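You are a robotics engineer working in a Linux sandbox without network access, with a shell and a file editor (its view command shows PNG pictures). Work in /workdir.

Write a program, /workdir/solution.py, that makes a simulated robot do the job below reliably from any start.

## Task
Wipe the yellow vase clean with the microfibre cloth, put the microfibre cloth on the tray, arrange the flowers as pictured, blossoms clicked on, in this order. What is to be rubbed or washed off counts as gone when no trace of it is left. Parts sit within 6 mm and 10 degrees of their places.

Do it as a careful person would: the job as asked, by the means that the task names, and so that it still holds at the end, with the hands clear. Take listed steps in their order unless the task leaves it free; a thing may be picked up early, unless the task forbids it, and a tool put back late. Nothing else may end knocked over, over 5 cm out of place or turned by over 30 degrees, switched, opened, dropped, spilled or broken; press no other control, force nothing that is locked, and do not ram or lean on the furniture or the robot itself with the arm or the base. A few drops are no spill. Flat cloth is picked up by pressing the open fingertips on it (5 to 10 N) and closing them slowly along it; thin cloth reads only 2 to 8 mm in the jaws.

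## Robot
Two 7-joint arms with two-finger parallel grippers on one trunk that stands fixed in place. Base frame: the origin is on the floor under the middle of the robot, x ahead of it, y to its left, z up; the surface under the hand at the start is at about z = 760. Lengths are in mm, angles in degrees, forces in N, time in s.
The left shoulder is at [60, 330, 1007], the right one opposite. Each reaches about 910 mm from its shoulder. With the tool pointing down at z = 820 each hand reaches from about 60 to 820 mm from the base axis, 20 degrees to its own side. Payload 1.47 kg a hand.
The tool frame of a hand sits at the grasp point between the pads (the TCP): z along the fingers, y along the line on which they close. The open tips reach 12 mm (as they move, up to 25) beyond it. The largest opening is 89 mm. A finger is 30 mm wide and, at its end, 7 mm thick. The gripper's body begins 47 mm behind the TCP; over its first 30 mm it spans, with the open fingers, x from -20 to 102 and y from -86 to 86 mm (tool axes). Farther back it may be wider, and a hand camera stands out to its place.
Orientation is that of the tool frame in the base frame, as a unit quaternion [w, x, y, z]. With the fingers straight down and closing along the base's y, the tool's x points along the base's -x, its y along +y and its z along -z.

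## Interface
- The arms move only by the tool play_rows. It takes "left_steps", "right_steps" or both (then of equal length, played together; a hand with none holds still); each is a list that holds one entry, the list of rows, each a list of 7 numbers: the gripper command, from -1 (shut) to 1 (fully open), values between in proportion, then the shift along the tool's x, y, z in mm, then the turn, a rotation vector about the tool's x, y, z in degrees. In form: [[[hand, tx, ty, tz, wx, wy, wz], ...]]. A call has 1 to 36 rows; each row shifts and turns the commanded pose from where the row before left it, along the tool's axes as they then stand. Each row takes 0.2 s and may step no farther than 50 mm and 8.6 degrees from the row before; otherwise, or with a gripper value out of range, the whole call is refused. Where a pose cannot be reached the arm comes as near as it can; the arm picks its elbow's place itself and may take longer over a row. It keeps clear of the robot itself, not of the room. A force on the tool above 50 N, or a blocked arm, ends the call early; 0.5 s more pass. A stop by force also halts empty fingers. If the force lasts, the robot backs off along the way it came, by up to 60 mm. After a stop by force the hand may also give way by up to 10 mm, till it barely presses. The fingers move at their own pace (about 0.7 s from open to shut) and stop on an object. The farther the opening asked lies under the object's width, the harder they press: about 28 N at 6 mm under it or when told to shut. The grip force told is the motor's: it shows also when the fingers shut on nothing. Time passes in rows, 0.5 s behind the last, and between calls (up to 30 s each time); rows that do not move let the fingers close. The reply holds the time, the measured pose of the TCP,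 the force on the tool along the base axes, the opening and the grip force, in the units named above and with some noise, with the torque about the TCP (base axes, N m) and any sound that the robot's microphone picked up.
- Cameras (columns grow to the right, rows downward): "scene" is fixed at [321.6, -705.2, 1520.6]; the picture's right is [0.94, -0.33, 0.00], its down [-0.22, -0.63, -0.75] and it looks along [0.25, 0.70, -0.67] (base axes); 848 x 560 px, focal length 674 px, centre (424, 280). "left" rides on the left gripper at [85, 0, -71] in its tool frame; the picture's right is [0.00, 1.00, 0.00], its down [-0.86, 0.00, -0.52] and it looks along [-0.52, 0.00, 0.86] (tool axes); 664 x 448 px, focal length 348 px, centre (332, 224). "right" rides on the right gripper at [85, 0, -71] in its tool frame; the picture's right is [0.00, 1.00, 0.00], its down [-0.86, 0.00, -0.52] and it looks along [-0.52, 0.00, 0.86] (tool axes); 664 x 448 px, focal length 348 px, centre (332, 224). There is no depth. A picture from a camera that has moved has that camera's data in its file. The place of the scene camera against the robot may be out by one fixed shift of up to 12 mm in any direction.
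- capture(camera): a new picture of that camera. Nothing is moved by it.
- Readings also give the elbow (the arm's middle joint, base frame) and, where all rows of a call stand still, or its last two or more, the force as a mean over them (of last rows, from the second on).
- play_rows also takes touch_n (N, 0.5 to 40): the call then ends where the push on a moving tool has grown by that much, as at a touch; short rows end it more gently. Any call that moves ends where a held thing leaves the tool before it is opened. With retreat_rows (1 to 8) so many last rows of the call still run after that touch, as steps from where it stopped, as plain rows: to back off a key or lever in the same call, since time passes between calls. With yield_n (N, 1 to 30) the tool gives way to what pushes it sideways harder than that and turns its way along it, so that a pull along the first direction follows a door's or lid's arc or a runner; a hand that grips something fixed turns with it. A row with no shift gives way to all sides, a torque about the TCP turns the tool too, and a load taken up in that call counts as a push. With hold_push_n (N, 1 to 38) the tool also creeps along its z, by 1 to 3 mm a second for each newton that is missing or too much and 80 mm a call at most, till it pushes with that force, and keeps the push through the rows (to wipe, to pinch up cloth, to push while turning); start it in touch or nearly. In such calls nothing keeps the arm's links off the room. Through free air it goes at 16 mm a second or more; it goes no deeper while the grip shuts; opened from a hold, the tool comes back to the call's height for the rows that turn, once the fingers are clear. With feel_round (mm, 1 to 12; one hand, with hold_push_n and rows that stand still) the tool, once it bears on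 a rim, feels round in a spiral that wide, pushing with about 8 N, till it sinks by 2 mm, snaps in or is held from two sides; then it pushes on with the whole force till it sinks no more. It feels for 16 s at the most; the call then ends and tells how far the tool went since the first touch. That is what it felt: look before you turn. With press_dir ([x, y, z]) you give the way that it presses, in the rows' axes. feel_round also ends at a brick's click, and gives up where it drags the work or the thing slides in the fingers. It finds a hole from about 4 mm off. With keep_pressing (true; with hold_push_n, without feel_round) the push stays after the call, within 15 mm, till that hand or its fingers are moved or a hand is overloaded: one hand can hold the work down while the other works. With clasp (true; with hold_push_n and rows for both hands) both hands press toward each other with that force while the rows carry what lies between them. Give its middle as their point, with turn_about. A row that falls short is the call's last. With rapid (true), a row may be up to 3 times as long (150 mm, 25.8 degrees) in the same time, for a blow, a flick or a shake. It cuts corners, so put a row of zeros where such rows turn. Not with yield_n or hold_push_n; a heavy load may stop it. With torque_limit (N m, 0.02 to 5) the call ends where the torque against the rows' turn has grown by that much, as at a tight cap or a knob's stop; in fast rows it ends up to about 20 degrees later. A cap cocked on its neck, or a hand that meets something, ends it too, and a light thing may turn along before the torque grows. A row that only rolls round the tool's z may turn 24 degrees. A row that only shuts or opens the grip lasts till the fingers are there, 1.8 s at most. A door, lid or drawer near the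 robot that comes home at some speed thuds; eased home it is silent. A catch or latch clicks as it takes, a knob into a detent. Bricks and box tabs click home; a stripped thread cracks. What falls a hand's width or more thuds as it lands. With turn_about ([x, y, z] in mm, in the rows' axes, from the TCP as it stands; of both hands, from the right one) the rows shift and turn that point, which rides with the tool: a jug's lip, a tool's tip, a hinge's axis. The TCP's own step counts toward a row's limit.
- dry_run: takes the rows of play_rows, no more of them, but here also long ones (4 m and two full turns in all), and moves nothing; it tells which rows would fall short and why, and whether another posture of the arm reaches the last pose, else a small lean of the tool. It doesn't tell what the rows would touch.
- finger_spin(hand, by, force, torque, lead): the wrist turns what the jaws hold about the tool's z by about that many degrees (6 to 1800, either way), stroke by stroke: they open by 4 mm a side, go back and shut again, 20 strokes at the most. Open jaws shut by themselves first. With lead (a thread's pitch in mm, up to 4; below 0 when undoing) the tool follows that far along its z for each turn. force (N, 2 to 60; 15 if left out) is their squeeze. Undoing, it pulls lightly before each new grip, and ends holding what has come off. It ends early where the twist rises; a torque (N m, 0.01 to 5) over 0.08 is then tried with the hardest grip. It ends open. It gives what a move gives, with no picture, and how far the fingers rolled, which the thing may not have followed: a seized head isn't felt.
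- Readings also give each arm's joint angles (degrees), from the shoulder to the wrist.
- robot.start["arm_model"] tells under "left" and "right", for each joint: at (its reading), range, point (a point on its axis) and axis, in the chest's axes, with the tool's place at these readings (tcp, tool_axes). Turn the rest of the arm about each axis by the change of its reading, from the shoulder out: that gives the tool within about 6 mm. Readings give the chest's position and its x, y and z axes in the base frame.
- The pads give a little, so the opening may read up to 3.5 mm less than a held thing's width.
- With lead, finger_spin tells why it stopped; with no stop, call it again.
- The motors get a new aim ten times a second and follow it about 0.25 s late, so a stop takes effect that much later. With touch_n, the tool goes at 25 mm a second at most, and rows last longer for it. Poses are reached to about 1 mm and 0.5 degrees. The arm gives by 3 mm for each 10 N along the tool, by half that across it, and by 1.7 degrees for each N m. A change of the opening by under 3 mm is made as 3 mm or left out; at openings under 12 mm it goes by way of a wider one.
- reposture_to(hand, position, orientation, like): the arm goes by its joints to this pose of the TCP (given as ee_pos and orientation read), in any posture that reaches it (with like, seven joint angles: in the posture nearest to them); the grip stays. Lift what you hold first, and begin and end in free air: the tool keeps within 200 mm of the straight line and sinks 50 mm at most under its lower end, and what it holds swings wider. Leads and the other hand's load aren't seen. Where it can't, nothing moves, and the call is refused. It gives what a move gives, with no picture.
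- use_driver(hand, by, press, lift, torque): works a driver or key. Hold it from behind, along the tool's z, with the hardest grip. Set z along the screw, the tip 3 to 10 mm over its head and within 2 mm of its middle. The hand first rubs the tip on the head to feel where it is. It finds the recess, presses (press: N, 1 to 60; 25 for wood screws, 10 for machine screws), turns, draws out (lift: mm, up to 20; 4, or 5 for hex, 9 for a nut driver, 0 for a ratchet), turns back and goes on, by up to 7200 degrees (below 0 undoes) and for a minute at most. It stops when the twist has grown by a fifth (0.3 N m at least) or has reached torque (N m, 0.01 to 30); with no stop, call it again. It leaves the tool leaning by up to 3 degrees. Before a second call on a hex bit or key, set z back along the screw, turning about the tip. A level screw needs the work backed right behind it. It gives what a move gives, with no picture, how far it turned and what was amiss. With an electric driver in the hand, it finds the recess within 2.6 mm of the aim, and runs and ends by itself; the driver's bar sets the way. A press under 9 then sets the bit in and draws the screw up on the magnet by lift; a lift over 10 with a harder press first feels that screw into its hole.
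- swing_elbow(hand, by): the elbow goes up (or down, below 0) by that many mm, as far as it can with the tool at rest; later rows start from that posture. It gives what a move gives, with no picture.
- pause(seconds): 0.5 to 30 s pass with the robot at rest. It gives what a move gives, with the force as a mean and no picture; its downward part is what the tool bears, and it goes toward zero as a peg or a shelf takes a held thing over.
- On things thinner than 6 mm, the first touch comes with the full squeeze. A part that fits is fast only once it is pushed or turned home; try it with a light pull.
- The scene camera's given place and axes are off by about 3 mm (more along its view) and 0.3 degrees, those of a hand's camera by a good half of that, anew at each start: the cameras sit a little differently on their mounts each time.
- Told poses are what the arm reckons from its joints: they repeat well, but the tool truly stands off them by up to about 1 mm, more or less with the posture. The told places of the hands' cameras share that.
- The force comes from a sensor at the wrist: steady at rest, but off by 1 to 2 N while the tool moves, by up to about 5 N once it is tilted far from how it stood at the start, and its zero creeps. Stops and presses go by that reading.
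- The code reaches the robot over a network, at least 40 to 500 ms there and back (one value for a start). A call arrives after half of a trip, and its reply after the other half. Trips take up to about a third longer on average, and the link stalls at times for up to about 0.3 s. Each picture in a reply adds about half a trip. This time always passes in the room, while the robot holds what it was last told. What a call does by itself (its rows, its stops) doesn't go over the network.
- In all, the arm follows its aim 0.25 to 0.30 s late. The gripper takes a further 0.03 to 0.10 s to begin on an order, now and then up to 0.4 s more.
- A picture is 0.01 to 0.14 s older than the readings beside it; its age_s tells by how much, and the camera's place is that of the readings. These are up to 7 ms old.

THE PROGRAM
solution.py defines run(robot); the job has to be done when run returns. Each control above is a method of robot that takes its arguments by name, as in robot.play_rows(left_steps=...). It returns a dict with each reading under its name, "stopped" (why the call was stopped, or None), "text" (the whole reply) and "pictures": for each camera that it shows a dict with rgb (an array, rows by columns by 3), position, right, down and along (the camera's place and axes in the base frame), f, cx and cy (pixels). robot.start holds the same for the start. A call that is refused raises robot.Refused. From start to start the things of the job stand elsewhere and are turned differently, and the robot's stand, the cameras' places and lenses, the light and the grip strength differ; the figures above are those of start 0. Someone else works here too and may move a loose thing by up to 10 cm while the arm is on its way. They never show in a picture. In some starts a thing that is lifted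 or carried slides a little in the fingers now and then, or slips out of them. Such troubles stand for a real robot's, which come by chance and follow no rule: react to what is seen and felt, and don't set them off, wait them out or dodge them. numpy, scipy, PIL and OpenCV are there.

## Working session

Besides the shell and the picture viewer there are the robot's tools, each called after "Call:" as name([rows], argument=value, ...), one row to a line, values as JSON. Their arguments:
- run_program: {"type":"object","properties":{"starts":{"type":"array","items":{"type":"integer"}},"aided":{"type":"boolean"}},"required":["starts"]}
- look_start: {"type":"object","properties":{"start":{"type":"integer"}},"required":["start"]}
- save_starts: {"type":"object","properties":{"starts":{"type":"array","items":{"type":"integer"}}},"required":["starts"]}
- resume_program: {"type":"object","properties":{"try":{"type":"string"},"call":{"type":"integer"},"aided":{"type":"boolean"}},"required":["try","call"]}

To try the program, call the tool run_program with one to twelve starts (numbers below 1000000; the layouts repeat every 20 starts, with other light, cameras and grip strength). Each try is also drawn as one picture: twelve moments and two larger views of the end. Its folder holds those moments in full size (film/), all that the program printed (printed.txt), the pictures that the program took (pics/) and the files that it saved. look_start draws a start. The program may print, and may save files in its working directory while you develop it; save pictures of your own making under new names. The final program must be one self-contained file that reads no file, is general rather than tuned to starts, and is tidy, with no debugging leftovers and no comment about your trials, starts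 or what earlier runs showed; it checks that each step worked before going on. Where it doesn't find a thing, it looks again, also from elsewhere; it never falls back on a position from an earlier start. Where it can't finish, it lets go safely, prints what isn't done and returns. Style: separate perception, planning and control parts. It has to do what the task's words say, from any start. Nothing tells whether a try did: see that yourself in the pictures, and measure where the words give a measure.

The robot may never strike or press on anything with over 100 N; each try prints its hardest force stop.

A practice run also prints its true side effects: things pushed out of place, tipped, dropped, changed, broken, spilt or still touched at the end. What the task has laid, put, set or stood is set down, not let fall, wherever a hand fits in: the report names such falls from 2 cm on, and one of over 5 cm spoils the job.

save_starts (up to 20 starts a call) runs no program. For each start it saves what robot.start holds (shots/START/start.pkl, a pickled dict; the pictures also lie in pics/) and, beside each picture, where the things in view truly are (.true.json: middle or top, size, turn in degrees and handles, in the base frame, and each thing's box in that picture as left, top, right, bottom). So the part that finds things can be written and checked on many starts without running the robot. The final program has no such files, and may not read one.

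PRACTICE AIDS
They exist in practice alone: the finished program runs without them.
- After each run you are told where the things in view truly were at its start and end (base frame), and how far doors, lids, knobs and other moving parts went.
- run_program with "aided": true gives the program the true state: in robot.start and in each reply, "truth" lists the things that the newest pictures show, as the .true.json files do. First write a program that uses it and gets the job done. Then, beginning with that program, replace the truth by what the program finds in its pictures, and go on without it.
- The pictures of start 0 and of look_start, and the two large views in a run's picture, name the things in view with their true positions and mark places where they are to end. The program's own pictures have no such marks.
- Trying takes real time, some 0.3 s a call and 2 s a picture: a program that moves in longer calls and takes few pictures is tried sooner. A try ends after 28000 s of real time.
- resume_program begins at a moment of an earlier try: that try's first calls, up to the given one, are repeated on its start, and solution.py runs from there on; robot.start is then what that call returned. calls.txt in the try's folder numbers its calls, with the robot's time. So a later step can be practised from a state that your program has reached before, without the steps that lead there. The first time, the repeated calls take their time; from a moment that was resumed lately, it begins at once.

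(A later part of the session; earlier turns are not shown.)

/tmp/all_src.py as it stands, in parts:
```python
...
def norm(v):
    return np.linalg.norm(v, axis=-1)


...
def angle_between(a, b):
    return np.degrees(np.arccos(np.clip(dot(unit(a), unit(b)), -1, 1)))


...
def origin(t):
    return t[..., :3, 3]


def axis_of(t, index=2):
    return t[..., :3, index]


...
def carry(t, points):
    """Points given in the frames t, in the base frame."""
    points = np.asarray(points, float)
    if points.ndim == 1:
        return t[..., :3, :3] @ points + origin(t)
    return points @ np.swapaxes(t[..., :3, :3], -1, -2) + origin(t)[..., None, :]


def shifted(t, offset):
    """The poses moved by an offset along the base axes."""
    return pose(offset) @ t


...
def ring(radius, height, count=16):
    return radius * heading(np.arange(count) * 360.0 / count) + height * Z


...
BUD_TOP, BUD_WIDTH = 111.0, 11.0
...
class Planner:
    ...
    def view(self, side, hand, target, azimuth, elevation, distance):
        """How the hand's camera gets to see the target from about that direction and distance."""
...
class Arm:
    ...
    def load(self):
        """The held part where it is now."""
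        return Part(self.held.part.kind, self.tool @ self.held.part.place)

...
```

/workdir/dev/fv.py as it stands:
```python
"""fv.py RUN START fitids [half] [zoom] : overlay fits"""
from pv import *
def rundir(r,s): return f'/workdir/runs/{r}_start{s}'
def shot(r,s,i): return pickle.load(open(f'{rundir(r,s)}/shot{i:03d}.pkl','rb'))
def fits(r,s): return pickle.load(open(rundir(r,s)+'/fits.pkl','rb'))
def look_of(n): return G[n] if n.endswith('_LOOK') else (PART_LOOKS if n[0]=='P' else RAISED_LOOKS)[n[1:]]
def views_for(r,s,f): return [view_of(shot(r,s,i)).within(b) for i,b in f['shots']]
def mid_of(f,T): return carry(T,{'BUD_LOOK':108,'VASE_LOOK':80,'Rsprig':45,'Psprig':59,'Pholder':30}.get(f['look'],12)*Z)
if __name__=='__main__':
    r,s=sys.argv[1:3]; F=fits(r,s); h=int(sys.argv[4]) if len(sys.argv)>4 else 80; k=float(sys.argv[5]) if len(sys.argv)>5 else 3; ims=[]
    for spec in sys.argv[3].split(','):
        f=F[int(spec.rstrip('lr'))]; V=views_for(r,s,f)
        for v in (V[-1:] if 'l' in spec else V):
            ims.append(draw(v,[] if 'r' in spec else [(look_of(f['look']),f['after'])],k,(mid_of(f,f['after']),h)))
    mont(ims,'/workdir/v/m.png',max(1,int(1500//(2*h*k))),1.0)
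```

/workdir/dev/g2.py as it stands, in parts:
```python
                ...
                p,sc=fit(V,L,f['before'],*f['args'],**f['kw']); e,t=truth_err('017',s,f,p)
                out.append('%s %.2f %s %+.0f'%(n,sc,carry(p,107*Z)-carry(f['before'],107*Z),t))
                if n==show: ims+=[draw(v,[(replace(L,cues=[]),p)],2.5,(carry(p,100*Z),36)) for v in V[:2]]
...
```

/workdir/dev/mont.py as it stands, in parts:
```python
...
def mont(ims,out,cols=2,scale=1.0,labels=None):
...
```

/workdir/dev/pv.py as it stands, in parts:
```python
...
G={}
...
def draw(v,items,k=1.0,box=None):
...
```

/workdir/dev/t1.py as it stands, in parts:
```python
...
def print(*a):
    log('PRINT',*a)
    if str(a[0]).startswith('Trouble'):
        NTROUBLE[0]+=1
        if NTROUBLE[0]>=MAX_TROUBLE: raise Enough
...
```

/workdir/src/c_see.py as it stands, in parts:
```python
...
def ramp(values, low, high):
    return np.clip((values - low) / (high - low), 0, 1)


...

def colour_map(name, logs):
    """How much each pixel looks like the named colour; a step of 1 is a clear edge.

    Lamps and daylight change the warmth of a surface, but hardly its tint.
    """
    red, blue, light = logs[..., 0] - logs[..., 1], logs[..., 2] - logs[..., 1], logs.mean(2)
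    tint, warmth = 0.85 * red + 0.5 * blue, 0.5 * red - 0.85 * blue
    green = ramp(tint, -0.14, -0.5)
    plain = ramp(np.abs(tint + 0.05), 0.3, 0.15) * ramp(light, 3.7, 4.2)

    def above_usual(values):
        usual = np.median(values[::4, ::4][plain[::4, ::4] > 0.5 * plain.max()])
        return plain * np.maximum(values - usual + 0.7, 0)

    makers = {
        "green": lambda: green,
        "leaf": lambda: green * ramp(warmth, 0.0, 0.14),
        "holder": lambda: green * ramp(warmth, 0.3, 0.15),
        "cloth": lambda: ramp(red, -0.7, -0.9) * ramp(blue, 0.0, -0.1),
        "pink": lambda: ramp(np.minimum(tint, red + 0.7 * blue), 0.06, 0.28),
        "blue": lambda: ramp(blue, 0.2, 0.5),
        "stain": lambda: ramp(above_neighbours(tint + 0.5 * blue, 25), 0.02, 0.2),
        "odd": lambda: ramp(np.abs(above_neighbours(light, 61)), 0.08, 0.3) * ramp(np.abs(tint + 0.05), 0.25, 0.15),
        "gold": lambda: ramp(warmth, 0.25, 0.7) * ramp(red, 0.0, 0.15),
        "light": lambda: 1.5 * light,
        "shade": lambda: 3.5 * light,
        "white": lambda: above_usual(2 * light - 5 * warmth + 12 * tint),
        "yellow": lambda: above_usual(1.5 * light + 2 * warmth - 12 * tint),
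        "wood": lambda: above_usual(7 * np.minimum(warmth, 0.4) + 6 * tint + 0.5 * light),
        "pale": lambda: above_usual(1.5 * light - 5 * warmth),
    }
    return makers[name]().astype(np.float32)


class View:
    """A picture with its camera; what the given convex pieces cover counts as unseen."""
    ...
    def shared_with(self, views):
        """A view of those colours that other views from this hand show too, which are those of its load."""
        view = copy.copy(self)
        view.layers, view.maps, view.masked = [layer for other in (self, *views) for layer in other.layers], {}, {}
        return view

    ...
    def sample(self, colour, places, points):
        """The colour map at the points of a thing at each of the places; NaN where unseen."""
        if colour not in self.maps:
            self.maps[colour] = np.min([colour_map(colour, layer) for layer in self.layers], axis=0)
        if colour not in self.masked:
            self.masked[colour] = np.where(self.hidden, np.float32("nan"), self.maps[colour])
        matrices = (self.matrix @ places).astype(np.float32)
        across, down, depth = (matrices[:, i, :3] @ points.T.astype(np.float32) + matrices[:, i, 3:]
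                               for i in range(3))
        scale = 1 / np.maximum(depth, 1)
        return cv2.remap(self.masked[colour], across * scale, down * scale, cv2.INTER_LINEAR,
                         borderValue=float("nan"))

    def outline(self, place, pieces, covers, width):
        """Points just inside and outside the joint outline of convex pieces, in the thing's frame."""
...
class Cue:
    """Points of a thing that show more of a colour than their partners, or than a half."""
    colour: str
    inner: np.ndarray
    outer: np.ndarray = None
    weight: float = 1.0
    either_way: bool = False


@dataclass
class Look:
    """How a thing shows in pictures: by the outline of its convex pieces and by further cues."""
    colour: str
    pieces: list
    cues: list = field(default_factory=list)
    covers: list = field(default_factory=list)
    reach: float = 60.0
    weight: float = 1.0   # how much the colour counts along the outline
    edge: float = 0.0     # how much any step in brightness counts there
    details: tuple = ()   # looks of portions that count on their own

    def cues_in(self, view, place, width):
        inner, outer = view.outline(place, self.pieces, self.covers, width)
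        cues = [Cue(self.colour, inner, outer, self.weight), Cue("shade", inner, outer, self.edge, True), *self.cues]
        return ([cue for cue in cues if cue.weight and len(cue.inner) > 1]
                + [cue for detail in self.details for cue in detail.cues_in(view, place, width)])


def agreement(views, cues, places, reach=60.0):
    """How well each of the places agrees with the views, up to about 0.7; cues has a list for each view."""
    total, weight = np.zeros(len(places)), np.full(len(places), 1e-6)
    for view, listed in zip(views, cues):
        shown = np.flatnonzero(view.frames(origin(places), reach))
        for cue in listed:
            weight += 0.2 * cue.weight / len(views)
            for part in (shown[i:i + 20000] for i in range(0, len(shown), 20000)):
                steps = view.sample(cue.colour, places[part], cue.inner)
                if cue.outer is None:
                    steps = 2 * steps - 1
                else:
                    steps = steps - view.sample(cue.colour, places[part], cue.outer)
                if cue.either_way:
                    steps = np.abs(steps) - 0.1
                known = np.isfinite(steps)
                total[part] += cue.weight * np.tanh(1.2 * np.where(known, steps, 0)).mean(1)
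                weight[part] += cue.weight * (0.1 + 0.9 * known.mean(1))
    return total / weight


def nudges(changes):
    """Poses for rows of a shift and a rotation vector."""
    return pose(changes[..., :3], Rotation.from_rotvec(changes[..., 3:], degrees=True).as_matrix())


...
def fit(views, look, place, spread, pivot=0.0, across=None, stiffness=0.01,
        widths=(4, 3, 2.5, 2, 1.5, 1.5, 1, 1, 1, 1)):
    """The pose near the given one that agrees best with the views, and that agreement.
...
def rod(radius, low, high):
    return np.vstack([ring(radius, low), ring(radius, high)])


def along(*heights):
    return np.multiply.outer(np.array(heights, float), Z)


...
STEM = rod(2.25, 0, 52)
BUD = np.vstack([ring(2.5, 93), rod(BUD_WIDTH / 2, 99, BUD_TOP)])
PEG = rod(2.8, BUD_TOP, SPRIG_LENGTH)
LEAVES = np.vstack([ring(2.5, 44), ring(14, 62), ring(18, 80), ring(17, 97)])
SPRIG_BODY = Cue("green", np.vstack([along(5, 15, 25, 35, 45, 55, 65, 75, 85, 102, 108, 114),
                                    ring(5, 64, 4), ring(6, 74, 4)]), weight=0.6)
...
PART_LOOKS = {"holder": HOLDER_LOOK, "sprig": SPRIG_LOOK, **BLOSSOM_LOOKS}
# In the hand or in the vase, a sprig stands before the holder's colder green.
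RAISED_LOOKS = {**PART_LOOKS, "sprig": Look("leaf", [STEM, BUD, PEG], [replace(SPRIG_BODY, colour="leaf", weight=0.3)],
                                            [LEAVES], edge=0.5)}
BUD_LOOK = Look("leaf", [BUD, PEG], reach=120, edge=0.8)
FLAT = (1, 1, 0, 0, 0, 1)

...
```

View /workdir/v/m.png

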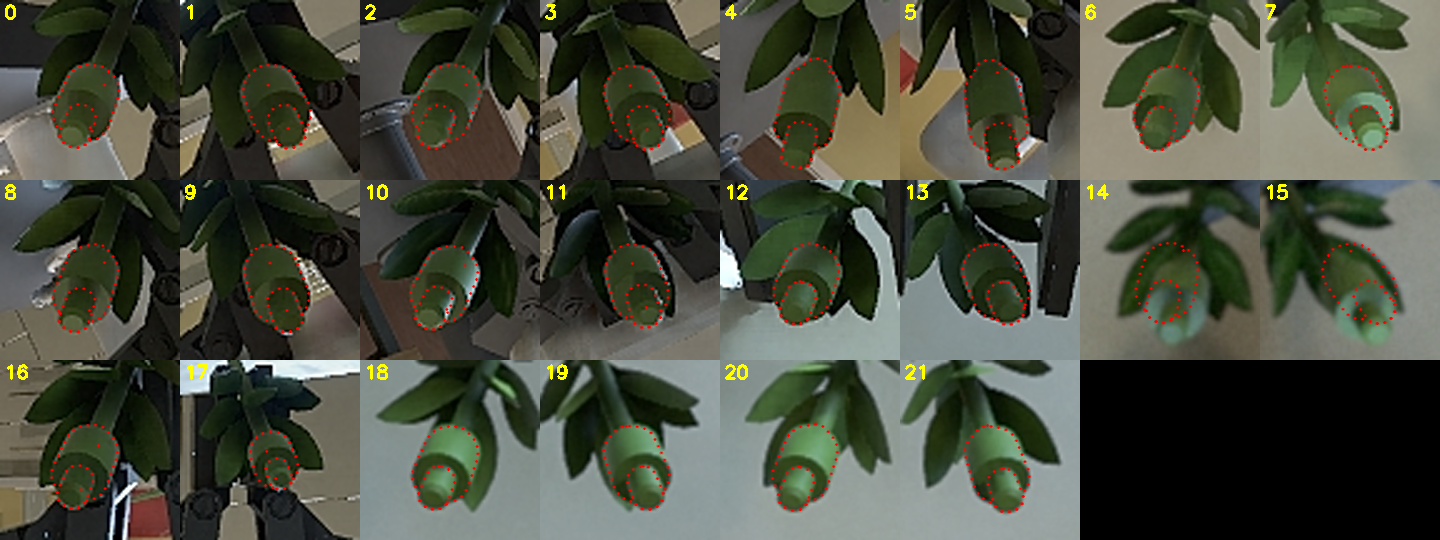

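```bash
cd /workdir/dev; cat > g3.py <<'E'
from fv import *
np.set_printoptions(suppress=True,precision=1)
_cm=G['colour_map']
def cm(name,logs):
    if name=='hue':
        red, blue = logs[..., 0] - logs[..., 1], logs[..., 2] - logs[..., 1]
        return (5*(0.85*red+0.5*blue)).astype(np.float32)
    return _cm(name,logs)
G['colour_map']=cm
def ci(self,view,place,width):
    inner, outer = view.outline(place, self.pieces, self.covers, width)
    cues = [Cue(self.colour, inner, outer, self.weight), Cue("shade", inner, outer, self.edge, True), *self.cues]
    return ([cue for cue in cues if cue.weight and len(cue.inner) > 1] + [cue for detail in self.details for cue in detail.cues_in(view, place, width)])
PEGL=Look("green",[PEG],weight=0,edge=0.4)
RIM=Look("green",[ring(5.5,111)],weight=0,edge=0.4)
TOP=Look("green",[ring(2.8,118)],weight=0,edge=0.2)
IN=Cue("green",np.vstack([along(65,75,85,102,108,114),ring(4,105,6)]),weight=0.3)
LOOKS={'a':Look("green",[BUD,PEG],[IN],reach=120,weight=0.6,edge=1.0,details=(PEGL,)),
 'b':Look("green",[BUD,PEG],[IN],reach=120,weight=0.6,edge=1.0,details=(PEGL,RIM)),
 'c':Look("hue",[BUD,PEG],[IN],reach=120,weight=0,edge=1.0,details=(PEGL,RIM,Look('green',[BUD,PEG],weight=0.3))),
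 'd':Look("green",[BUD,PEG],[IN],reach=120,weight=0.4,edge=1.0,details=(PEGL,RIM,TOP))}
show=sys.argv[1]; ims=[]; who=sys.argv[2]
def truth_err(r,s,f,p):
    sh=shot(r,s,f['shots'][-1][0]); c=carry(p,59*Z); T=[t for t in sh['truth'] if 'sprig' in t['name']]
    t=min(T,key=lambda t:norm(c-t['centre'])); return c-t['centre'],angle_between(axis_of(p),Z)-t['tilt']
for s in (100,105,107,111):
    F=fits('017',s)
    for i,f in enumerate(F):
        if f['who']==who and not(s==111 and i>17) and len(f['shots'])<4:
            V=views_for('017',s,f); out=[]
            for n,L in LOOKS.items():
                p,sc=fit(V,L,f['before'],*f['args'],**f['kw']); e,t=truth_err('017',s,f,p)
                out.append('%s %.2f %s'%(n,sc,carry(p,107*Z)-carry(f['before'],107*Z)))
                if n==show: ims+=[draw(v,[(replace(L,cues=[]),p)],2.5,(carry(p,100*Z),36)) for v in (V+V)[:2]]
            print(len(ims)-2,s,i,len(V),' | '.join(out),'|e|%.0f'%norm(e))
mont(ims,'/workdir/v/m.png',8,1.0)
E
python g3.py b hand_over | grep -E " 51 | 40 | 35 "; python g3.py b follow_sprig
```

```text
6 100 40 3 a 0.56 [ 1.  -1.  -0.3] | b 0.57 [ 1.  -1.  -0.2] | c 0.62 [ 1.  -1.1 -0.2] | d 0.59 [ 1.  -1.1 -0.1] |e|1
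12 107 35 3 a 0.67 [ 3.4 -4.2  2.8] | b 0.67 [ 2.8 -3.8  3. ] | c 0.72 [ 3.2 -4.   3.3] | d 0.69 [ 3.1 -3.9  3.4] |e|2
14 107 51 3 a 0.46 [0.9 4.1 5.9] | b 0.47 [1.1 4.3 5.8] | c 0.52 [4.3 5.  4.7] | d 0.48 [2.7 4.8 5.2] |e|5
0 100 10 1 a 0.58 [ 2.4  2.6 -0.3] | b 0.57 [ 1.9  2.7 -0.4] | c 0.60 [ 1.9  2.7 -0.3] | d 0.58 [ 1.8  2.7 -0.3] |e|14
2 100 19 3 a 0.64 [ 3.6  2.9 -1.9] | b 0.66 [ 3.7  2.9 -1.8] | c 0.71 [ 3.8  2.9 -1.8] | d 0.68 [ 3.7  2.9 -1.8] |e|2
4 100 28 3 a 0.65 [-2.3  0.8 -1.9] | b 0.65 [-2.2  0.8 -1.9] | c 0.68 [-2.2  0.9 -1.9] | d 0.67 [-2.2  0.9 -1.9] |e|3
6 100 37 3 a 0.66 [-0.1 -1.9 -1.3] | b 0.65 [-0.1 -1.9 -1.3] | c 0.67 [-0.1 -1.8 -1.3] | d 0.65 [-0.1 -1.8 -1.3] |e|2
8 100 46 3 a 0.44 [ 7.6 -3.3  0.5] | b 0.42 [6.  0.3 0.8] | c 0.47 [ 6.3 -3.4 -0.9] | d 0.46 [ 6.3 -3.4 -0.9] |e|5
10 100 50 3 a 0.12 [-7.   7.4 -1.4] | b 0.13 [-6.9  7.5 -1.4] | c 0.15 [-7.   7.5 -1.4] | d 0.14 [-6.9  7.5 -1.5] |e|34
12 100 54 3 a 0.27 [ 0.1 -6.3 -1.1] | b 0.30 [ 0.3 -6.5 -1.4] | c 0.33 [ 0.3 -6.5 -1.3] | d 0.30 [ 0.1 -6.4 -1. ] |e|35
14 100 58 3 a 0.32 [-6.1 -3.3 -1. ] | b 0.33 [-5.9 -3.5 -0.6] | c 0.38 [-5.9 -3.6 -0.5] | d 0.37 [-5.9 -3.5 -0.6] |e|32
16 100 62 3 a 0.31 [-5.2  0.  -1.1] | b 0.33 [-4.8 -2.5 -0. ] | c 0.37 [-4.9 -2.6 -0. ] | d 0.34 [-5.  -2.1 -0.8] |e|29
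18 105 10 3 a 0.61 [-5.7  0.3 -0.3] | b 0.59 [-5.6  0.4 -0.3] | c 0.63 [-5.6  0.4 -0.3] | d 0.61 [-5.6  0.4 -0.3] |e|4
20 105 29 3 a 0.06 [-4.8  3.3 -0.6] | b 0.16 [-9.2  0.4  0.3] | c 0.08 [-6.5  3.  -0.6] | d 0.19 [-9.4  0.5  0.3] |e|38
22 107 10 3 a 0.04 [ 0.4 -5.   0.2] | b 0.06 [ 0.4 -4.9  0.3] | c 0.07 [ 0.3 -5.   0.3] | d 0.07 [ 0.3 -5.1  0.2] |e|47
24 107 19 3 a 0.63 [-0.1  1.  -0. ] | b 0.62 [-0.1  1.  -0. ] | c 0.65 [-0.1  1.  -0.1] | d 0.63 [-0.   1.  -0.1] |e|3
26 107 32 3 a 0.35 [ 6.5 -7.4 -0.3] | b 0.37 [ 5.5 -8.1  0.3] | c 0.39 [ 5.3 -8.3  0. ] | d 0.39 [ 5.9 -9.1  0. ] |e|42
28 107 41 3 a -0.06 [ 1.7 -0.7  0. ] | b -0.03 [ 0.7 -3.4  0.9] | c -0.04 [ 0.5 -3.3  0.7] | d -0.02 [ 0.8 -3.5  0.9] |e|45
30 107 48 3 a 0.60 [-8.5 10.8 -9.2] | b 0.58 [-9.  10.4 -8.3] | c 0.55 [-9.6  9.5 -7. ] | d 0.58 [-9.  10.3 -8.2] |e|3
32 107 57 3 a 0.60 [ 0.9 -4.1 -1.1] | b 0.61 [ 0.9 -3.8 -1.1] | c 0.65 [ 1.  -3.7 -0.9] | d 0.63 [ 0.8 -4.1 -1.1] |e|3
34 107 68 3 a -0.04 [0.8 0.4 0.3] | b 0.34 [13.7  0.7  2. ] | c 0.37 [13.9  0.6  1.7] | d 0.35 [13.5  0.8  1.5] |e|39
36 111 13 3 a 0.61 [-1.7  2.  -1. ] | b 0.60 [-1.7  2.  -1. ] | c 0.63 [-1.7  2.  -1. ] | d 0.61 [-1.7  2.  -0.9] |e|2
```

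View /workdir/v/m.png

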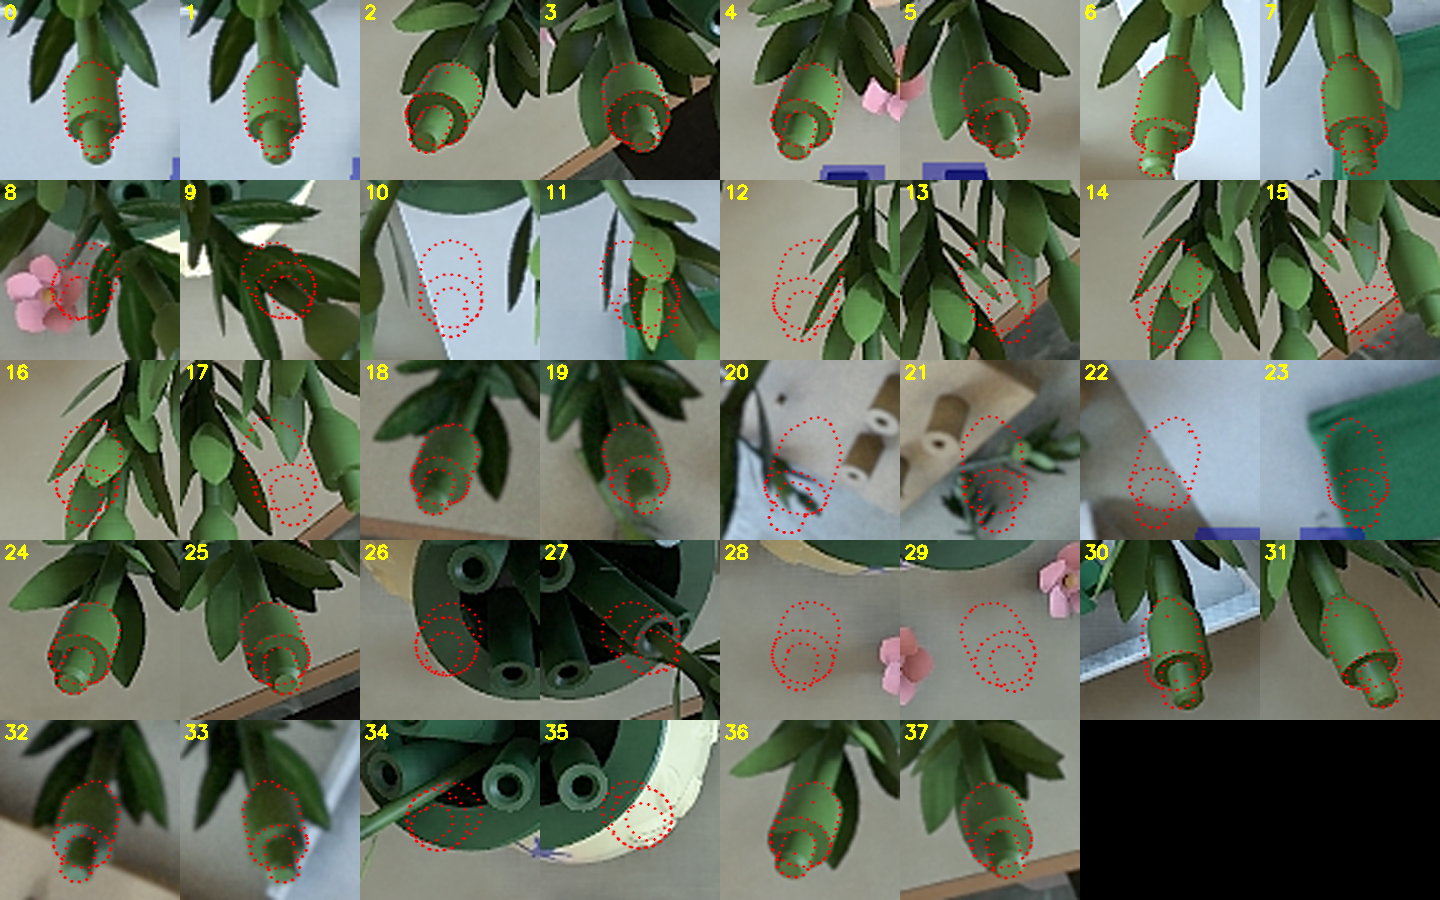

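```bash
cd /workdir/dev; cat > g4.py <<'E'
from fv import *
np.set_printoptions(suppress=True,precision=1)
PEGL=Look("green",[PEG],weight=0,edge=0.4)
RIM=Look("green",[ring(5.5,111)],weight=0,edge=0.4)
IN=Cue("green",np.vstack([along(65,75,85,102,108,114),ring(4,105,6)]),weight=0.3)
L=Look("green",[BUD,PEG],[IN],reach=120,weight=0.3,edge=1.0,details=(PEGL,RIM))
F=fits('017',107); f=F[51]; V=views_for('017',107,f); ims=[]
p,sc=fit(V,L,f['before'],*f['args'],**f['kw']); print(sc,carry(p,107*Z))
ims+=[draw(v,[(replace(L,cues=[]),p)],4,(carry(p,100*Z),36)) for v in V]
p2,sc=fit(V,L,p,(2,2,2,2,2,0),26,widths=(3,2,2,1.5,1,1,1)); print(sc,carry(p2,107*Z))
ims+=[draw(v,[(replace(L,cues=[]),p2)],4,(carry(p,100*Z),36)) for v in V[:2]]
F=fits('017',100)
for i,f in enumerate(F):
    if f['look']=='Rwhite' and i<56:
        V=views_for('017',100,f); print(i,f['shots'][-1][0],len(V),'%.2f'%f['score'],origin(f['after']),axis_of(f['after'])*57)
        ims+=[draw(V[-1],[(PART_LOOKS['white'],f['after'])],2,(carry(f['after'],12*Z),72))]
mont(ims,'/workdir/v/m.png',5,1.0)
E
python g4.py
```

```text
0.5176679955376098 [333.8 248.5 889.1]
0.520827183726223 [334.  248.7 888.9]
```

View /workdir/v/m.png

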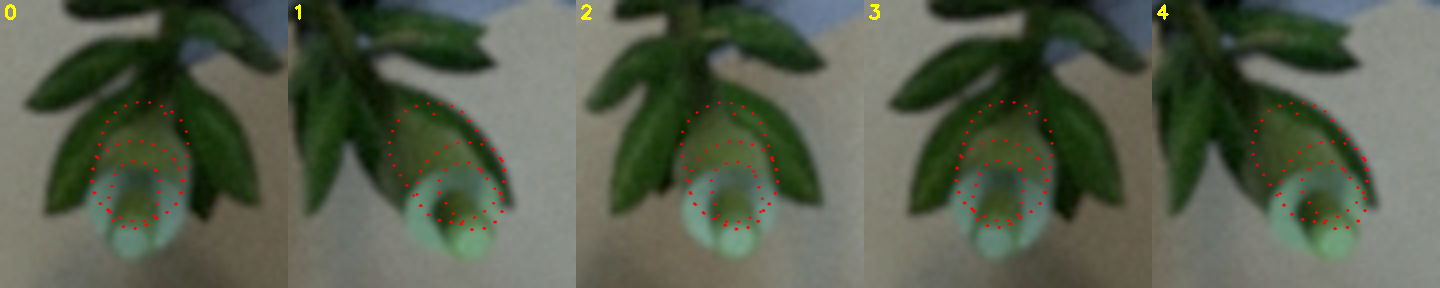

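```bash
cd /workdir/dev; cat > g5.py <<'E'
from fv import *
np.set_printoptions(suppress=True,precision=1)
_cm=G['colour_map']; K=[8,6]
def cm(name,logs):
    red, blue = logs[..., 0] - logs[..., 1], logs[..., 2] - logs[..., 1]
    if name=='edge': return np.dstack([3.5*logs.mean(2),K[0]*(0.85*red+0.5*blue),K[1]*(0.5*red-0.85*blue)]).astype(np.float32)
    return _cm(name,logs)
G['colour_map']=cm
def sample(self, colour, places, points):
    if colour=='shade' and K[0]: colour='edge'
    if colour not in self.maps: self.maps[colour] = np.min([cm(colour, layer) for layer in self.layers], axis=0)
    if colour not in self.masked:
        self.masked[colour]=self.maps[colour].copy(); self.masked[colour][self.hidden>0]=np.nan
    matrices = (self.matrix @ places).astype(np.float32)
    across, down, depth = (matrices[:, i, :3] @ points.T.astype(np.float32) + matrices[:, i, 3:] for i in range(3))
    scale = 1 / np.maximum(depth, 1)
    return cv2.remap(self.masked[colour], across * scale, down * scale, cv2.INTER_LINEAR, borderValue=(np.nan,)*4)
View.sample=sample
src=open('/workdir/src/c_see.py').read(); a=src.index('def agreement'); b=src.index('def nudges')
exec(src[a:b].replace('steps = np.abs(steps) - 0.1','steps = (norm(steps) if steps.ndim>2 else np.abs(steps)) - OFF[0]'),G); G['OFF']=OFF=[0.1]
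PEGL=Look("green",[PEG],weight=0,edge=0.4)
RIM=Look("green",[ring(5.5,111)],weight=0,edge=0.4)
IN=Cue("green",np.vstack([along(65,75,85,102,108,114),ring(4,105,6)]),weight=0.3)
L=Look("green",[BUD,PEG],[IN],reach=120,weight=0.3,edge=1.0,details=(PEGL,RIM))
ims=[]
cases=[(107,51),(100,40),(107,57),(105,10),(100,19),(100,46),(100,58),(107,32),(107,68)]
for k,off in (((0,0),0.1),((4,3),0.2),((7,5),0.3),((3,2),0.15)):
    K[:]=k; OFF[0]=off; out=[]
    for s,i in cases:
        f=fits('017',s)[i]; V=views_for('017',s,f)
        p,sc=fit(V,L,f['before'],*f['args'],**f['kw']); out.append('%.2f'%sc)
        if i==51:
            q,s2=fit(V,L,shifted(p,4.5*V[2].axes[1]),(1.5,1.5,1.5,1,1,0),26,widths=(2,2,1.5,1,1,1)); out.append('(%.2f d%.1f)'%(s2,norm(carry(q,111*Z)-carry(p,111*Z))))
            ims+=[draw(V[1],[(replace(L,cues=[]),p)],4,(carry(p,100*Z),36)),draw(V[1],[(replace(L,cues=[]),q)],4,(carry(p,100*Z),36))]
    print(k,out)
mont(ims,'/workdir/v/m.png',4,1.0)
E
python g5.py
```

```text
(0, 0) ['0.52', '(0.49 d2.9)', '0.62', '0.65', '0.63', '0.71', '0.47', '0.38', '0.39', '0.37']
(4, 3) ['0.62', '(0.62 d0.3)', '0.68', '0.72', '0.67', '0.72', '0.50', '0.39', '0.44', '0.35']
(7, 5) ['0.68', '(0.68 d0.4)', '0.71', '0.75', '0.70', '0.73', '0.53', '0.39', '0.45', '0.35']
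(3, 2) ['0.60', '(0.59 d0.5)', '0.67', '0.70', '0.66', '0.72', '0.45', '0.39', '0.44', '0.36']
```

View /workdir/v/m.png

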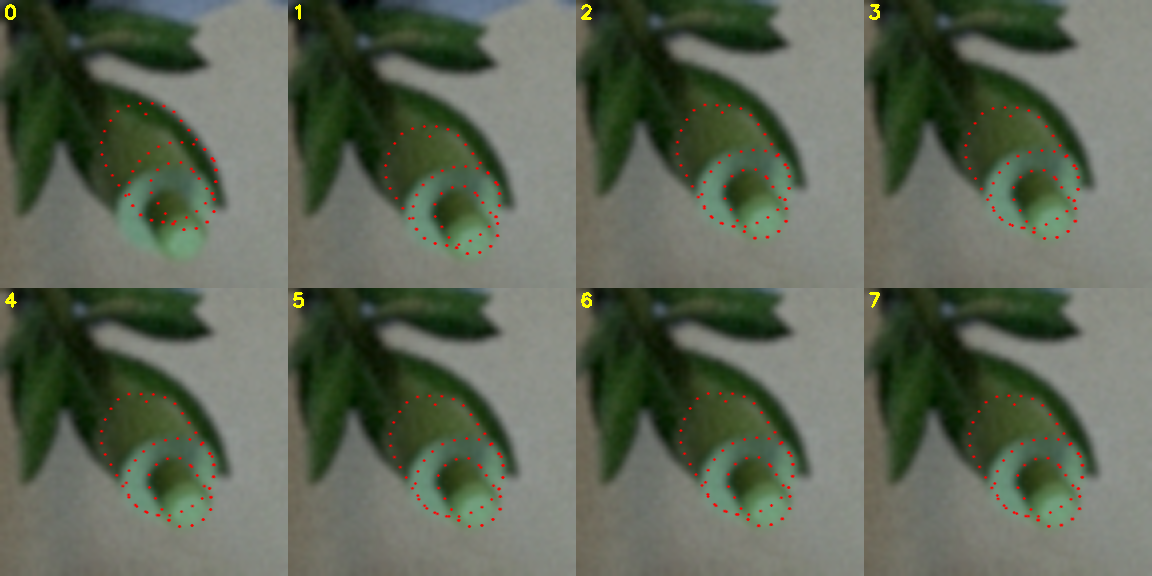

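```bash
cd /workdir && python - <<'E'
p='src/c_see.py'; s=open(p).read()
s=s.replace('''        "shade": lambda: 3.5 * light,
''','''        "any": lambda: np.dstack([3.5 * light, 5 * tint, 4 * warmth]),
''')
s=s.replace('''            self.masked[colour] = np.where(self.hidden, np.float32("nan"), self.maps[colour])
''','''            self.masked[colour] = self.maps[colour].copy()
            self.masked[colour][self.hidden > 0] = np.nan
''')
s=s.replace('''        return cv2.remap(self.masked[colour], across * scale, down * scale, cv2.INTER_LINEAR,
                         borderValue=float("nan"))''','''        return cv2.remap(self.masked[colour], across * scale, down * scale, cv2.INTER_LINEAR, borderValue=[np.nan] * 4)''')
s=s.replace('''    """Points of a thing that show more of a colour than their partners, or than a half."""
    colour: str
    inner: np.ndarray
    outer: np.ndarray = None
    weight: float = 1.0
    either_way: bool = False
''','''    """Points of a thing that show more of a colour than their partners, or than a half.

    With the colour "any", every difference from the partners counts.
    """
    colour: str
    inner: np.ndarray
    outer: np.ndarray = None
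    weight: float = 1.0
''')
s=s.replace('''how much any step in brightness counts there''','''how much a step of any kind counts there''')
s=s.replace('''Cue("shade", inner, outer, self.edge, True)''','''Cue("any", inner, outer, self.edge)''')
s=s.replace('''                if cue.either_way:
                    steps = np.abs(steps) - 0.1
''','''                if cue.colour == "any":
                    steps = norm(steps) - 0.25
''')
s=s.replace('''# In the hand or in the vase, a sprig stands before the holder's colder green.
RAISED_LOOKS = {**PART_LOOKS, "sprig": Look("leaf", [STEM, BUD, PEG], [replace(SPRIG_BODY, colour="leaf", weight=0.3)],
                                            [LEAVES], edge=0.5)}
BUD_LOOK = Look("leaf", [BUD, PEG], reach=120, edge=0.8)
''','''# A sprig from its top, where the bud stands before the leaves; and from behind, where the stem's end stands free.
BUD_LOOK = Look("green", [BUD, PEG], [Cue("green", np.vstack([along(65, 75, 85, 102, 108, 114), ring(4, 105, 6)]), None, 0.3)],
                reach=120, weight=0.3, edge=1.0,
                details=[Look("green", [piece], weight=0.0, edge=0.4) for piece in (PEG, ring(BUD_WIDTH / 2, BUD_TOP))])
STEM_LOOK = Look("green", [STEM, BUD, PEG], [Cue("green", along(*range(2, 30, 3)), along(*range(-9, -37, -3)), 0.6)],
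                 [LEAVES], details=[Look("green", [rod(2.25, 0, 2)], covers=[rod(2.4, 4, 52)], weight=0.6)])
''')
s=s.replace('''        "leaf": lambda: green * ramp(warmth, 0.0, 0.14),
''','')
open(p,'w').write(s)
p='dev/fv.py'; s=open(p).read()
s=s.replace("(PART_LOOKS if n[0]=='P' else RAISED_LOOKS)[n[1:]]","PART_LOOKS[n[1:]]").replace("'Rsprig':45","'Rsprig':45,'STEM_LOOK':45")
open(p,'w').write(s)
E
cat > dev/g4.py <<'E'
from fv import *
np.set_printoptions(suppress=True,precision=1)
F=fits('017',100); ims=[]
for i,f in enumerate(F):
    if f['look']=='Pwhite' and f['who']=='gauge' and i<62:
        V=views_for('017',100,f); v=V[-1].shared_with(V[:-1])
        p,sc=fit([v],PART_LOOKS['white'],f['before'],*f['args'],**f['kw'])
        p1,s1=fit(V,PART_LOOKS['white'],f['before'],*f['args'],**f['kw'])
        print(i,f['shots'][-1][0],len(V),'%.2f'%f['score'],origin(f['after']),axis_of(f['after'])*57,'| %.2f'%sc,origin(p),axis_of(p)*57,'| %.2f'%s1,origin(p1),axis_of(p1)*57)
        ims+=[draw(V[-1],[(PART_LOOKS['white'],p1)],2,(carry(f['after'],12*Z),72))]
mont(ims,'/workdir/v/m.png',5,1.0)
E
cd dev; python g4.py; cat p2.py
```

```text
48 87 1 0.53 [ 3.5  1.2 35.4] [-10.3  -0.2 -56.1] | 0.53 [ 3.7  1.2 35.3] [-10.4  -0.2 -56. ] | 0.53 [ 3.7  1.2 35.3] [-10.4  -0.2 -56. ]
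49 90 3 0.37 [ 5.1  1.4 35.5] [-10.6   0.4 -56. ] | 0.35 [ 4.8  1.6 35.2] [-10.5  -0.2 -56. ] | 0.37 [ 5.2  1.5 35.4] [-10.7   0.1 -56. ]
52 103 1 0.43 [ 5.3 -0.3 35.2] [-11.8  -0.3 -55.8] | 0.43 [ 5.3 -0.3 35.2] [-11.5  -0.4 -55.8] | 0.43 [ 5.3 -0.3 35.2] [-11.5  -0.4 -55.8]
53 106 3 0.60 [ 5.2 -0.9 35.4] [-11.3  -0.7 -55.9] | 0.54 [ 5.3 -0.9 35.1] [-11.2  -0.5 -55.9] | 0.60 [ 5.1 -0.9 35.4] [-11.2  -0.6 -55.9]
55 107 3 0.59 [ 5.1 -0.9 35.4] [-11.7  -0.7 -55.8] | 0.54 [ 4.9 -1.4 35.9] [-11.4  -0.6 -55.8] | 0.59 [ 5.1 -0.9 35.5] [-11.6  -0.7 -55.8]
57 111 3 0.59 [ 4.9 -0.8 35.9] [-11.3  -0.7 -55.9] | 0.56 [ 4.9 -0.7 35.7] [-11.3  -0.9 -55.9] | 0.60 [ 5.  -0.7 35.7] [-11.4  -0.9 -55.8]
59 112 3 0.57 [ 4.6 -1.  36.1] [-11.1  -0.9 -55.9] | 0.54 [ 4.8 -1.2 36.2] [-11.4  -0.6 -55.9] | 0.58 [ 4.6 -0.9 36.1] [-11.   -1.2 -55.9]
61 116 3 0.58 [ 4.8 -0.9 36.1] [-10.9  -1.2 -55.9] | 0.53 [ 4.5 -0.9 36. ] [-10.7  -0.5 -56. ] | 0.59 [ 4.9 -0.9 35.9] [-11.   -0.7 -55.9]
from pv import *
np.set_printoptions(suppress=True,precision=1)
def match_(tt,n,found):
    T=named(tt,n); out=[]
    for p in found:
        c=p.middle(); t=min(T,key=lambda t:norm(c-t['centre'])); e=c-t['centre']
        out.append('%.2f/%.0f,%.0f/%d%s'%(p.score,norm(e[:2]),e[2],angle_between(axis_of(p.place),Z)-t['tilt'],'!!' if norm(e)>12 else ''))
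    return ' '.join(out)
for s in ([int(a) for a in sys.argv[1:]] or sorted(DIRS)):
    V=views_of(s); tt=truths(s); t0=time.time()
    cell=Cell.__new__(Cell); cell.scene=None; cell.overview=lambda:V; cell.survey(); sc=cell.scene
    k=lambda n:[p for p in sc.loose if p.kind==n]
    mk=find_mark(V,sc.vase,40)[0]
    print(s,'t %.0f'%(time.time()-t0),'cloth',(sc.cloth-named(tt,'cloth')[0]['centre'])[:2],'H',match_(tt,'holder',k('holder')),'S',match_(tt,'sprig',k('sprig')))
    print('     P',match_(tt,'pink',k('pink')),'W',match_(tt,'white b',k('white')),'mark',mk and np.array([mk.azimuth-360-named(tt,'yellow')[0]['yaw'],mk.height,mk.sweep,mk.rise]),flush=True)
    T=lambda n:named(tt,{'white':'white b'}.get(n,n))
    parts=[(p.kind,p.place) for p in sc.loose if min(norm(p.middle()-t['centre']) for t in T(p.kind))<12]
    pickle.dump(dict(ground=vars(sc.ground),vase=sc.vase,cloth=sc.cloth,parts=parts,mark=named(tt,'yellow')[0]['yaw']-96),open(f'/workdir/v/scene{s%20}.pkl','wb'))
```

View /workdir/v/m.png

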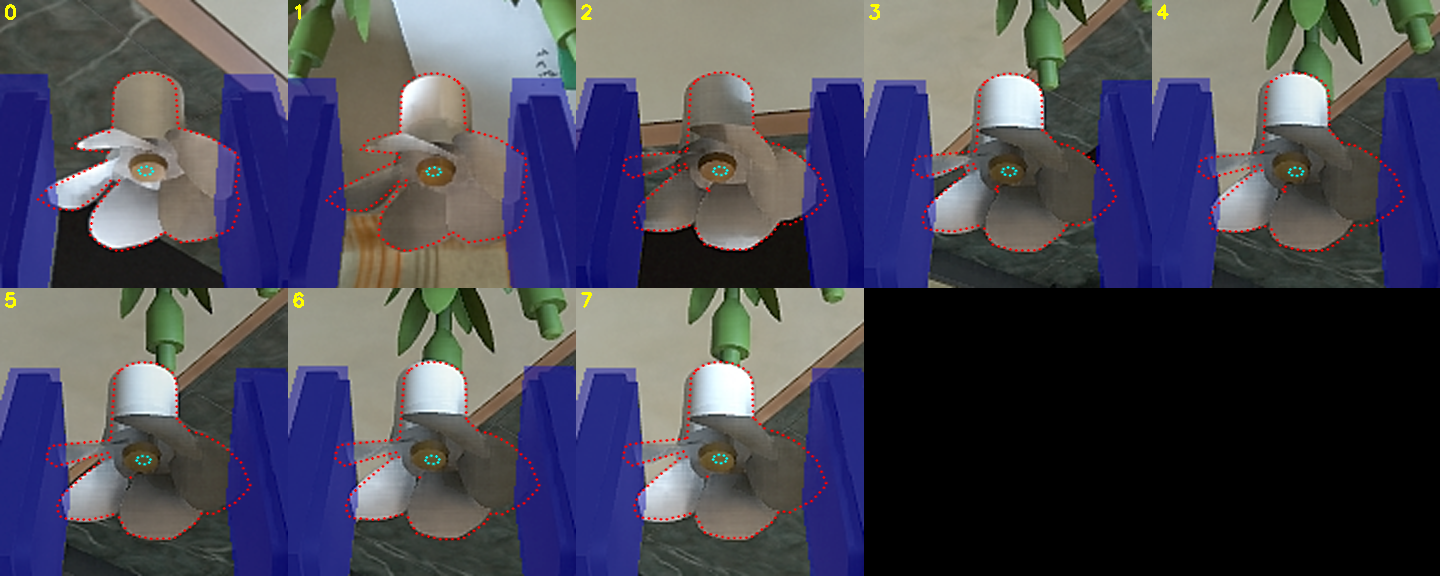

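```bash
cd /workdir/dev; export OMP_NUM_THREADS=1; (python p2.py 1 2 3 20 24 25 26 > /tmp/p2a.txt 2>&1 & python p2.py 29 30 31 32 33 34 35 39 > /tmp/p2b.txt 2>&1; wait); cat /tmp/p2a.txt /tmp/p2b.txt | grep -E "W " | sed 's/.* W / W /'; cat /tmp/p2a.txt /tmp/p2b.txt | grep -E "cloth" | cut -c1-12 | tr '\n' ' '
```

```text
 W 0.55/0,4/0 0.18/198,-9/69!! mark [-97.8  81.   12.8  15. ]
 W 0.48/1,2/-1 0.20/390,3/-67!! mark [-100.    78.8   10.5    9.8]
 W 0.57/3,2/-4 0.22/55,5/65!! mark [-97.5  81.   12.   15. ]
 W 0.52/4,1/0 mark [-93.2  78.   14.8  16.5]
 W 0.57/2,3/1 0.23/644,6/68!! mark [-94.   85.1   3.    4.9]
 W 0.50/3,1/0 0.32/348,-12/70!! mark [-95.9  83.2  15.6  14.2]
 W 0.52/5,1/0 0.25/446,1/67!! mark [-100.    79.7   13.5   15.2]
 W 0.27/702,6/0!! mark [-83.8  87.4   7.2   9.4]
 W 0.55/3,5/1 0.23/401,7/0!! mark [-97.5  79.5  10.5  15. ]
 W 0.58/3,3/0 0.20/505,5/67!! mark [-99.5  80.2  13.5  15.8]
 W 0.67/1,3/0 0.22/355,-0/67!! mark [-94.   77.2  12.   15.8]
 W 0.65/3,2/0 0.25/713,-1/68!! mark [-97.5  80.2  12.   15.8]
 W 0.58/1,3/1 0.28/415,1/70!! mark [-98.5  83.2  10.5  11.2]
 W 0.64/2,2/1 mark [-101.    79.5   10.5    9. ]
 W 0.68/4,3/0 0.31/484,-5/70!! mark None
1 t 25 cloth 2 t 21 cloth 3 t 22 cloth 20 t 25 clot 24 t 23 clot 25 t 28 clot 26 t 25 clot 29 t 41 clot 30 t 19 clot 31 t 24 clot 32 t 21 clot 33 t 30 clot 34 t 27 clot 35 t 17 clot 39 t 19 clot 
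```

```bash
cd /workdir; grep -A14 "PLANT 0" runs/017_start100/log.txt | grep -v fit | cut -c1-170; grep -B1 -A22 "PLANT" runs/017_start105/log.txt | sed -n 22,48p | grep -v " fit" | cut -c1-200; python -c "
import pickle;s=pickle.load(open('/workdir/shots/0/start.pkl','rb'));print(s['arm_model']['left']['range'])"
```

```text
 107.1   240 PLANT 0 right None cost 0.6 [539.6, 91.1, 1035.4] tilt 9.01 None
 107.1   242    #70 shot 24 right
 109.3   245    #71 play r [541.9, 90.8, 1080.9] F [-0.4, -0.4, -0.4] w 11.2 q [42, 35, 2, 51, -6, 90, -132]   
 109.3   248    #72 shot 25 right
 111.0   251    #73 play r [544.1, 90.8, 1071.5] F [-0.2, -0.3, -0.6] w 11.2 q [40, 44, 4, 35, -2, 101, -134]   
 112.8   255    #74 play r [544.0, 90.7, 1071.6] F [-0.2, -0.3, -0.1] w 11.2 q [40, 44, 4, 36, -2, 100, -134]   
 116.1   262    #75 play r [544.1, 90.8, 1032.0] F [-0.1, -0.3, 0.1] w 11.2 q [39, 38, 4, 53, -2, 89, -134] {'touch_n': 3}  
 116.1   262   touch -> False short 0 goal-tool [-0.1, 0.1, 0.2]
 117.3   265    #76 play r [544.2, 90.8, 1032.1] F [-0.4, -0.5, -0.1] w 30.0 q [39, 38, 4, 53, -2, 89, -134]   
 118.7   267    #77 play r [542.7, 90.3, 1081.2] F [-0.5, -0.1, -0.5] w 30.0 q [40, 51, 2, 21, -1, 108, -134]   
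 119.9   269    #78 play r [542.6, 89.7, 1081.4] F [-0.5, -0.1, -0.2] w 30.0 q [40, 51, 2, 21, -1, 108, -134]   
 128.2   284   plant -> done
 128.2   284 PICK sprig 1
--
 157.9   341    #104 repo l [545.2, 283.9, 1077.7] F [-0.4, 0.3, -0.5] w 11.7 q [-8, 6, -1, 96, 30, 89, 105]   
 157.9   341 PLANT 1 left None cost 0.42 [527.0, 266.2, 1007.5] tilt 31.53 None
 157.9   343    #105 shot 34 left
 159.5   345    #106 play l [537.0, 276.5, 1049.5] F [-0.5, 0.6, -0.2] w 11.7 q [-7, 5, 0, 100, 28, 85, 105]   
 159.5   347    #107 shot 35 left
 161.1   350    #108 play l [536.9, 274.9, 1042.4] F [-0.1, 0.3, -0.5] w 11.7 q [-6, 6, 0, 99, 26, 85, 106]   
 162.2   353    #109 play l [536.7, 274.7, 1042.4] F [0.0, 0.2, -0.5] w 11.7 q [-6, 6, 0, 100, 26, 85, 106]   
 164.4   358    #110 play l [533.3, 270.8, 1029.1] F [0.0, 0.1, 0.1] w 11.7 q [-6, 6, 1, 102, 26, 83, 105] {'touch_n': 3}  stopped in row 7 (left hand): the force on the tool changed by as much as was
 164.4   358   touch -> True short 25.37 goal-tool [-6.0, -6.1, -23.9]
 165.5   360    #111 play l [536.3, 274.3, 1041.7] F [-0.1, 0.6, -0.5] w 11.7 q [-6, 6, 0, 100, 26, 85, 106]   
 166.5   362    #112 play l [534.9, 276.3, 1041.9] F [-0.2, 0.2, -0.3] w 11.7 q [-6, 6, 0, 100, 26, 85, 106]   
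 168.9   367    #113 play l [531.3, 273.1, 1028.9] F [-0.2, 0.3, -0.5] w 11.7 q [-6, 5, 0, 103, 26, 83, 105] {'touch_n': 3}  stopped in row 8 (left hand): the force on the tool changed by as much as w
 168.9   367   touch -> True short 25.26 goal-tool [-5.8, -6.5, -23.7]
 169.9   369    #114 play l [535.0, 276.8, 1041.8] F [0.0, 0.3, -0.8] w 11.7 q [-6, 6, 0, 100, 26, 85, 106]   
 171.0   372    #115 play l [534.5, 274.0, 1042.9] F [0.1, 0.4, -0.4] w 11.7 q [-6, 6, 0, 100, 26, 85, 106]   
 173.3   378    #116 play l [531.0, 270.3, 1028.8] F [0.0, 0.5, 0.1] w 11.7 q [-6, 5, 0, 103, 26, 83, 105] {'touch_n': 3}  stopped in row 8 (left hand): the force on the tool changed by as much as was
 173.3   378   touch -> True short 24.41 goal-tool [-6.1, -6.1, -22.8]
 174.4   380    #117 play l [534.4, 274.3, 1042.8] F [-0.1, 0.2, -0.6] w 11.7 q [-6, 6, 0, 100, 26, 85, 106]   
 175.4   382    #118 play l [536.0, 272.2, 1043.1] F [-0.1, 0.2, -0.3] w 11.7 q [-6, 6, 0, 100, 26, 85, 106]   
[[-175.0, 175.0], [-116.0, 118.0], [-175.0, 175.0], [-3.0, 181.0], [-175.0, 175.0], [-95.0, 178.0], [-175.0, 175.0]]
```

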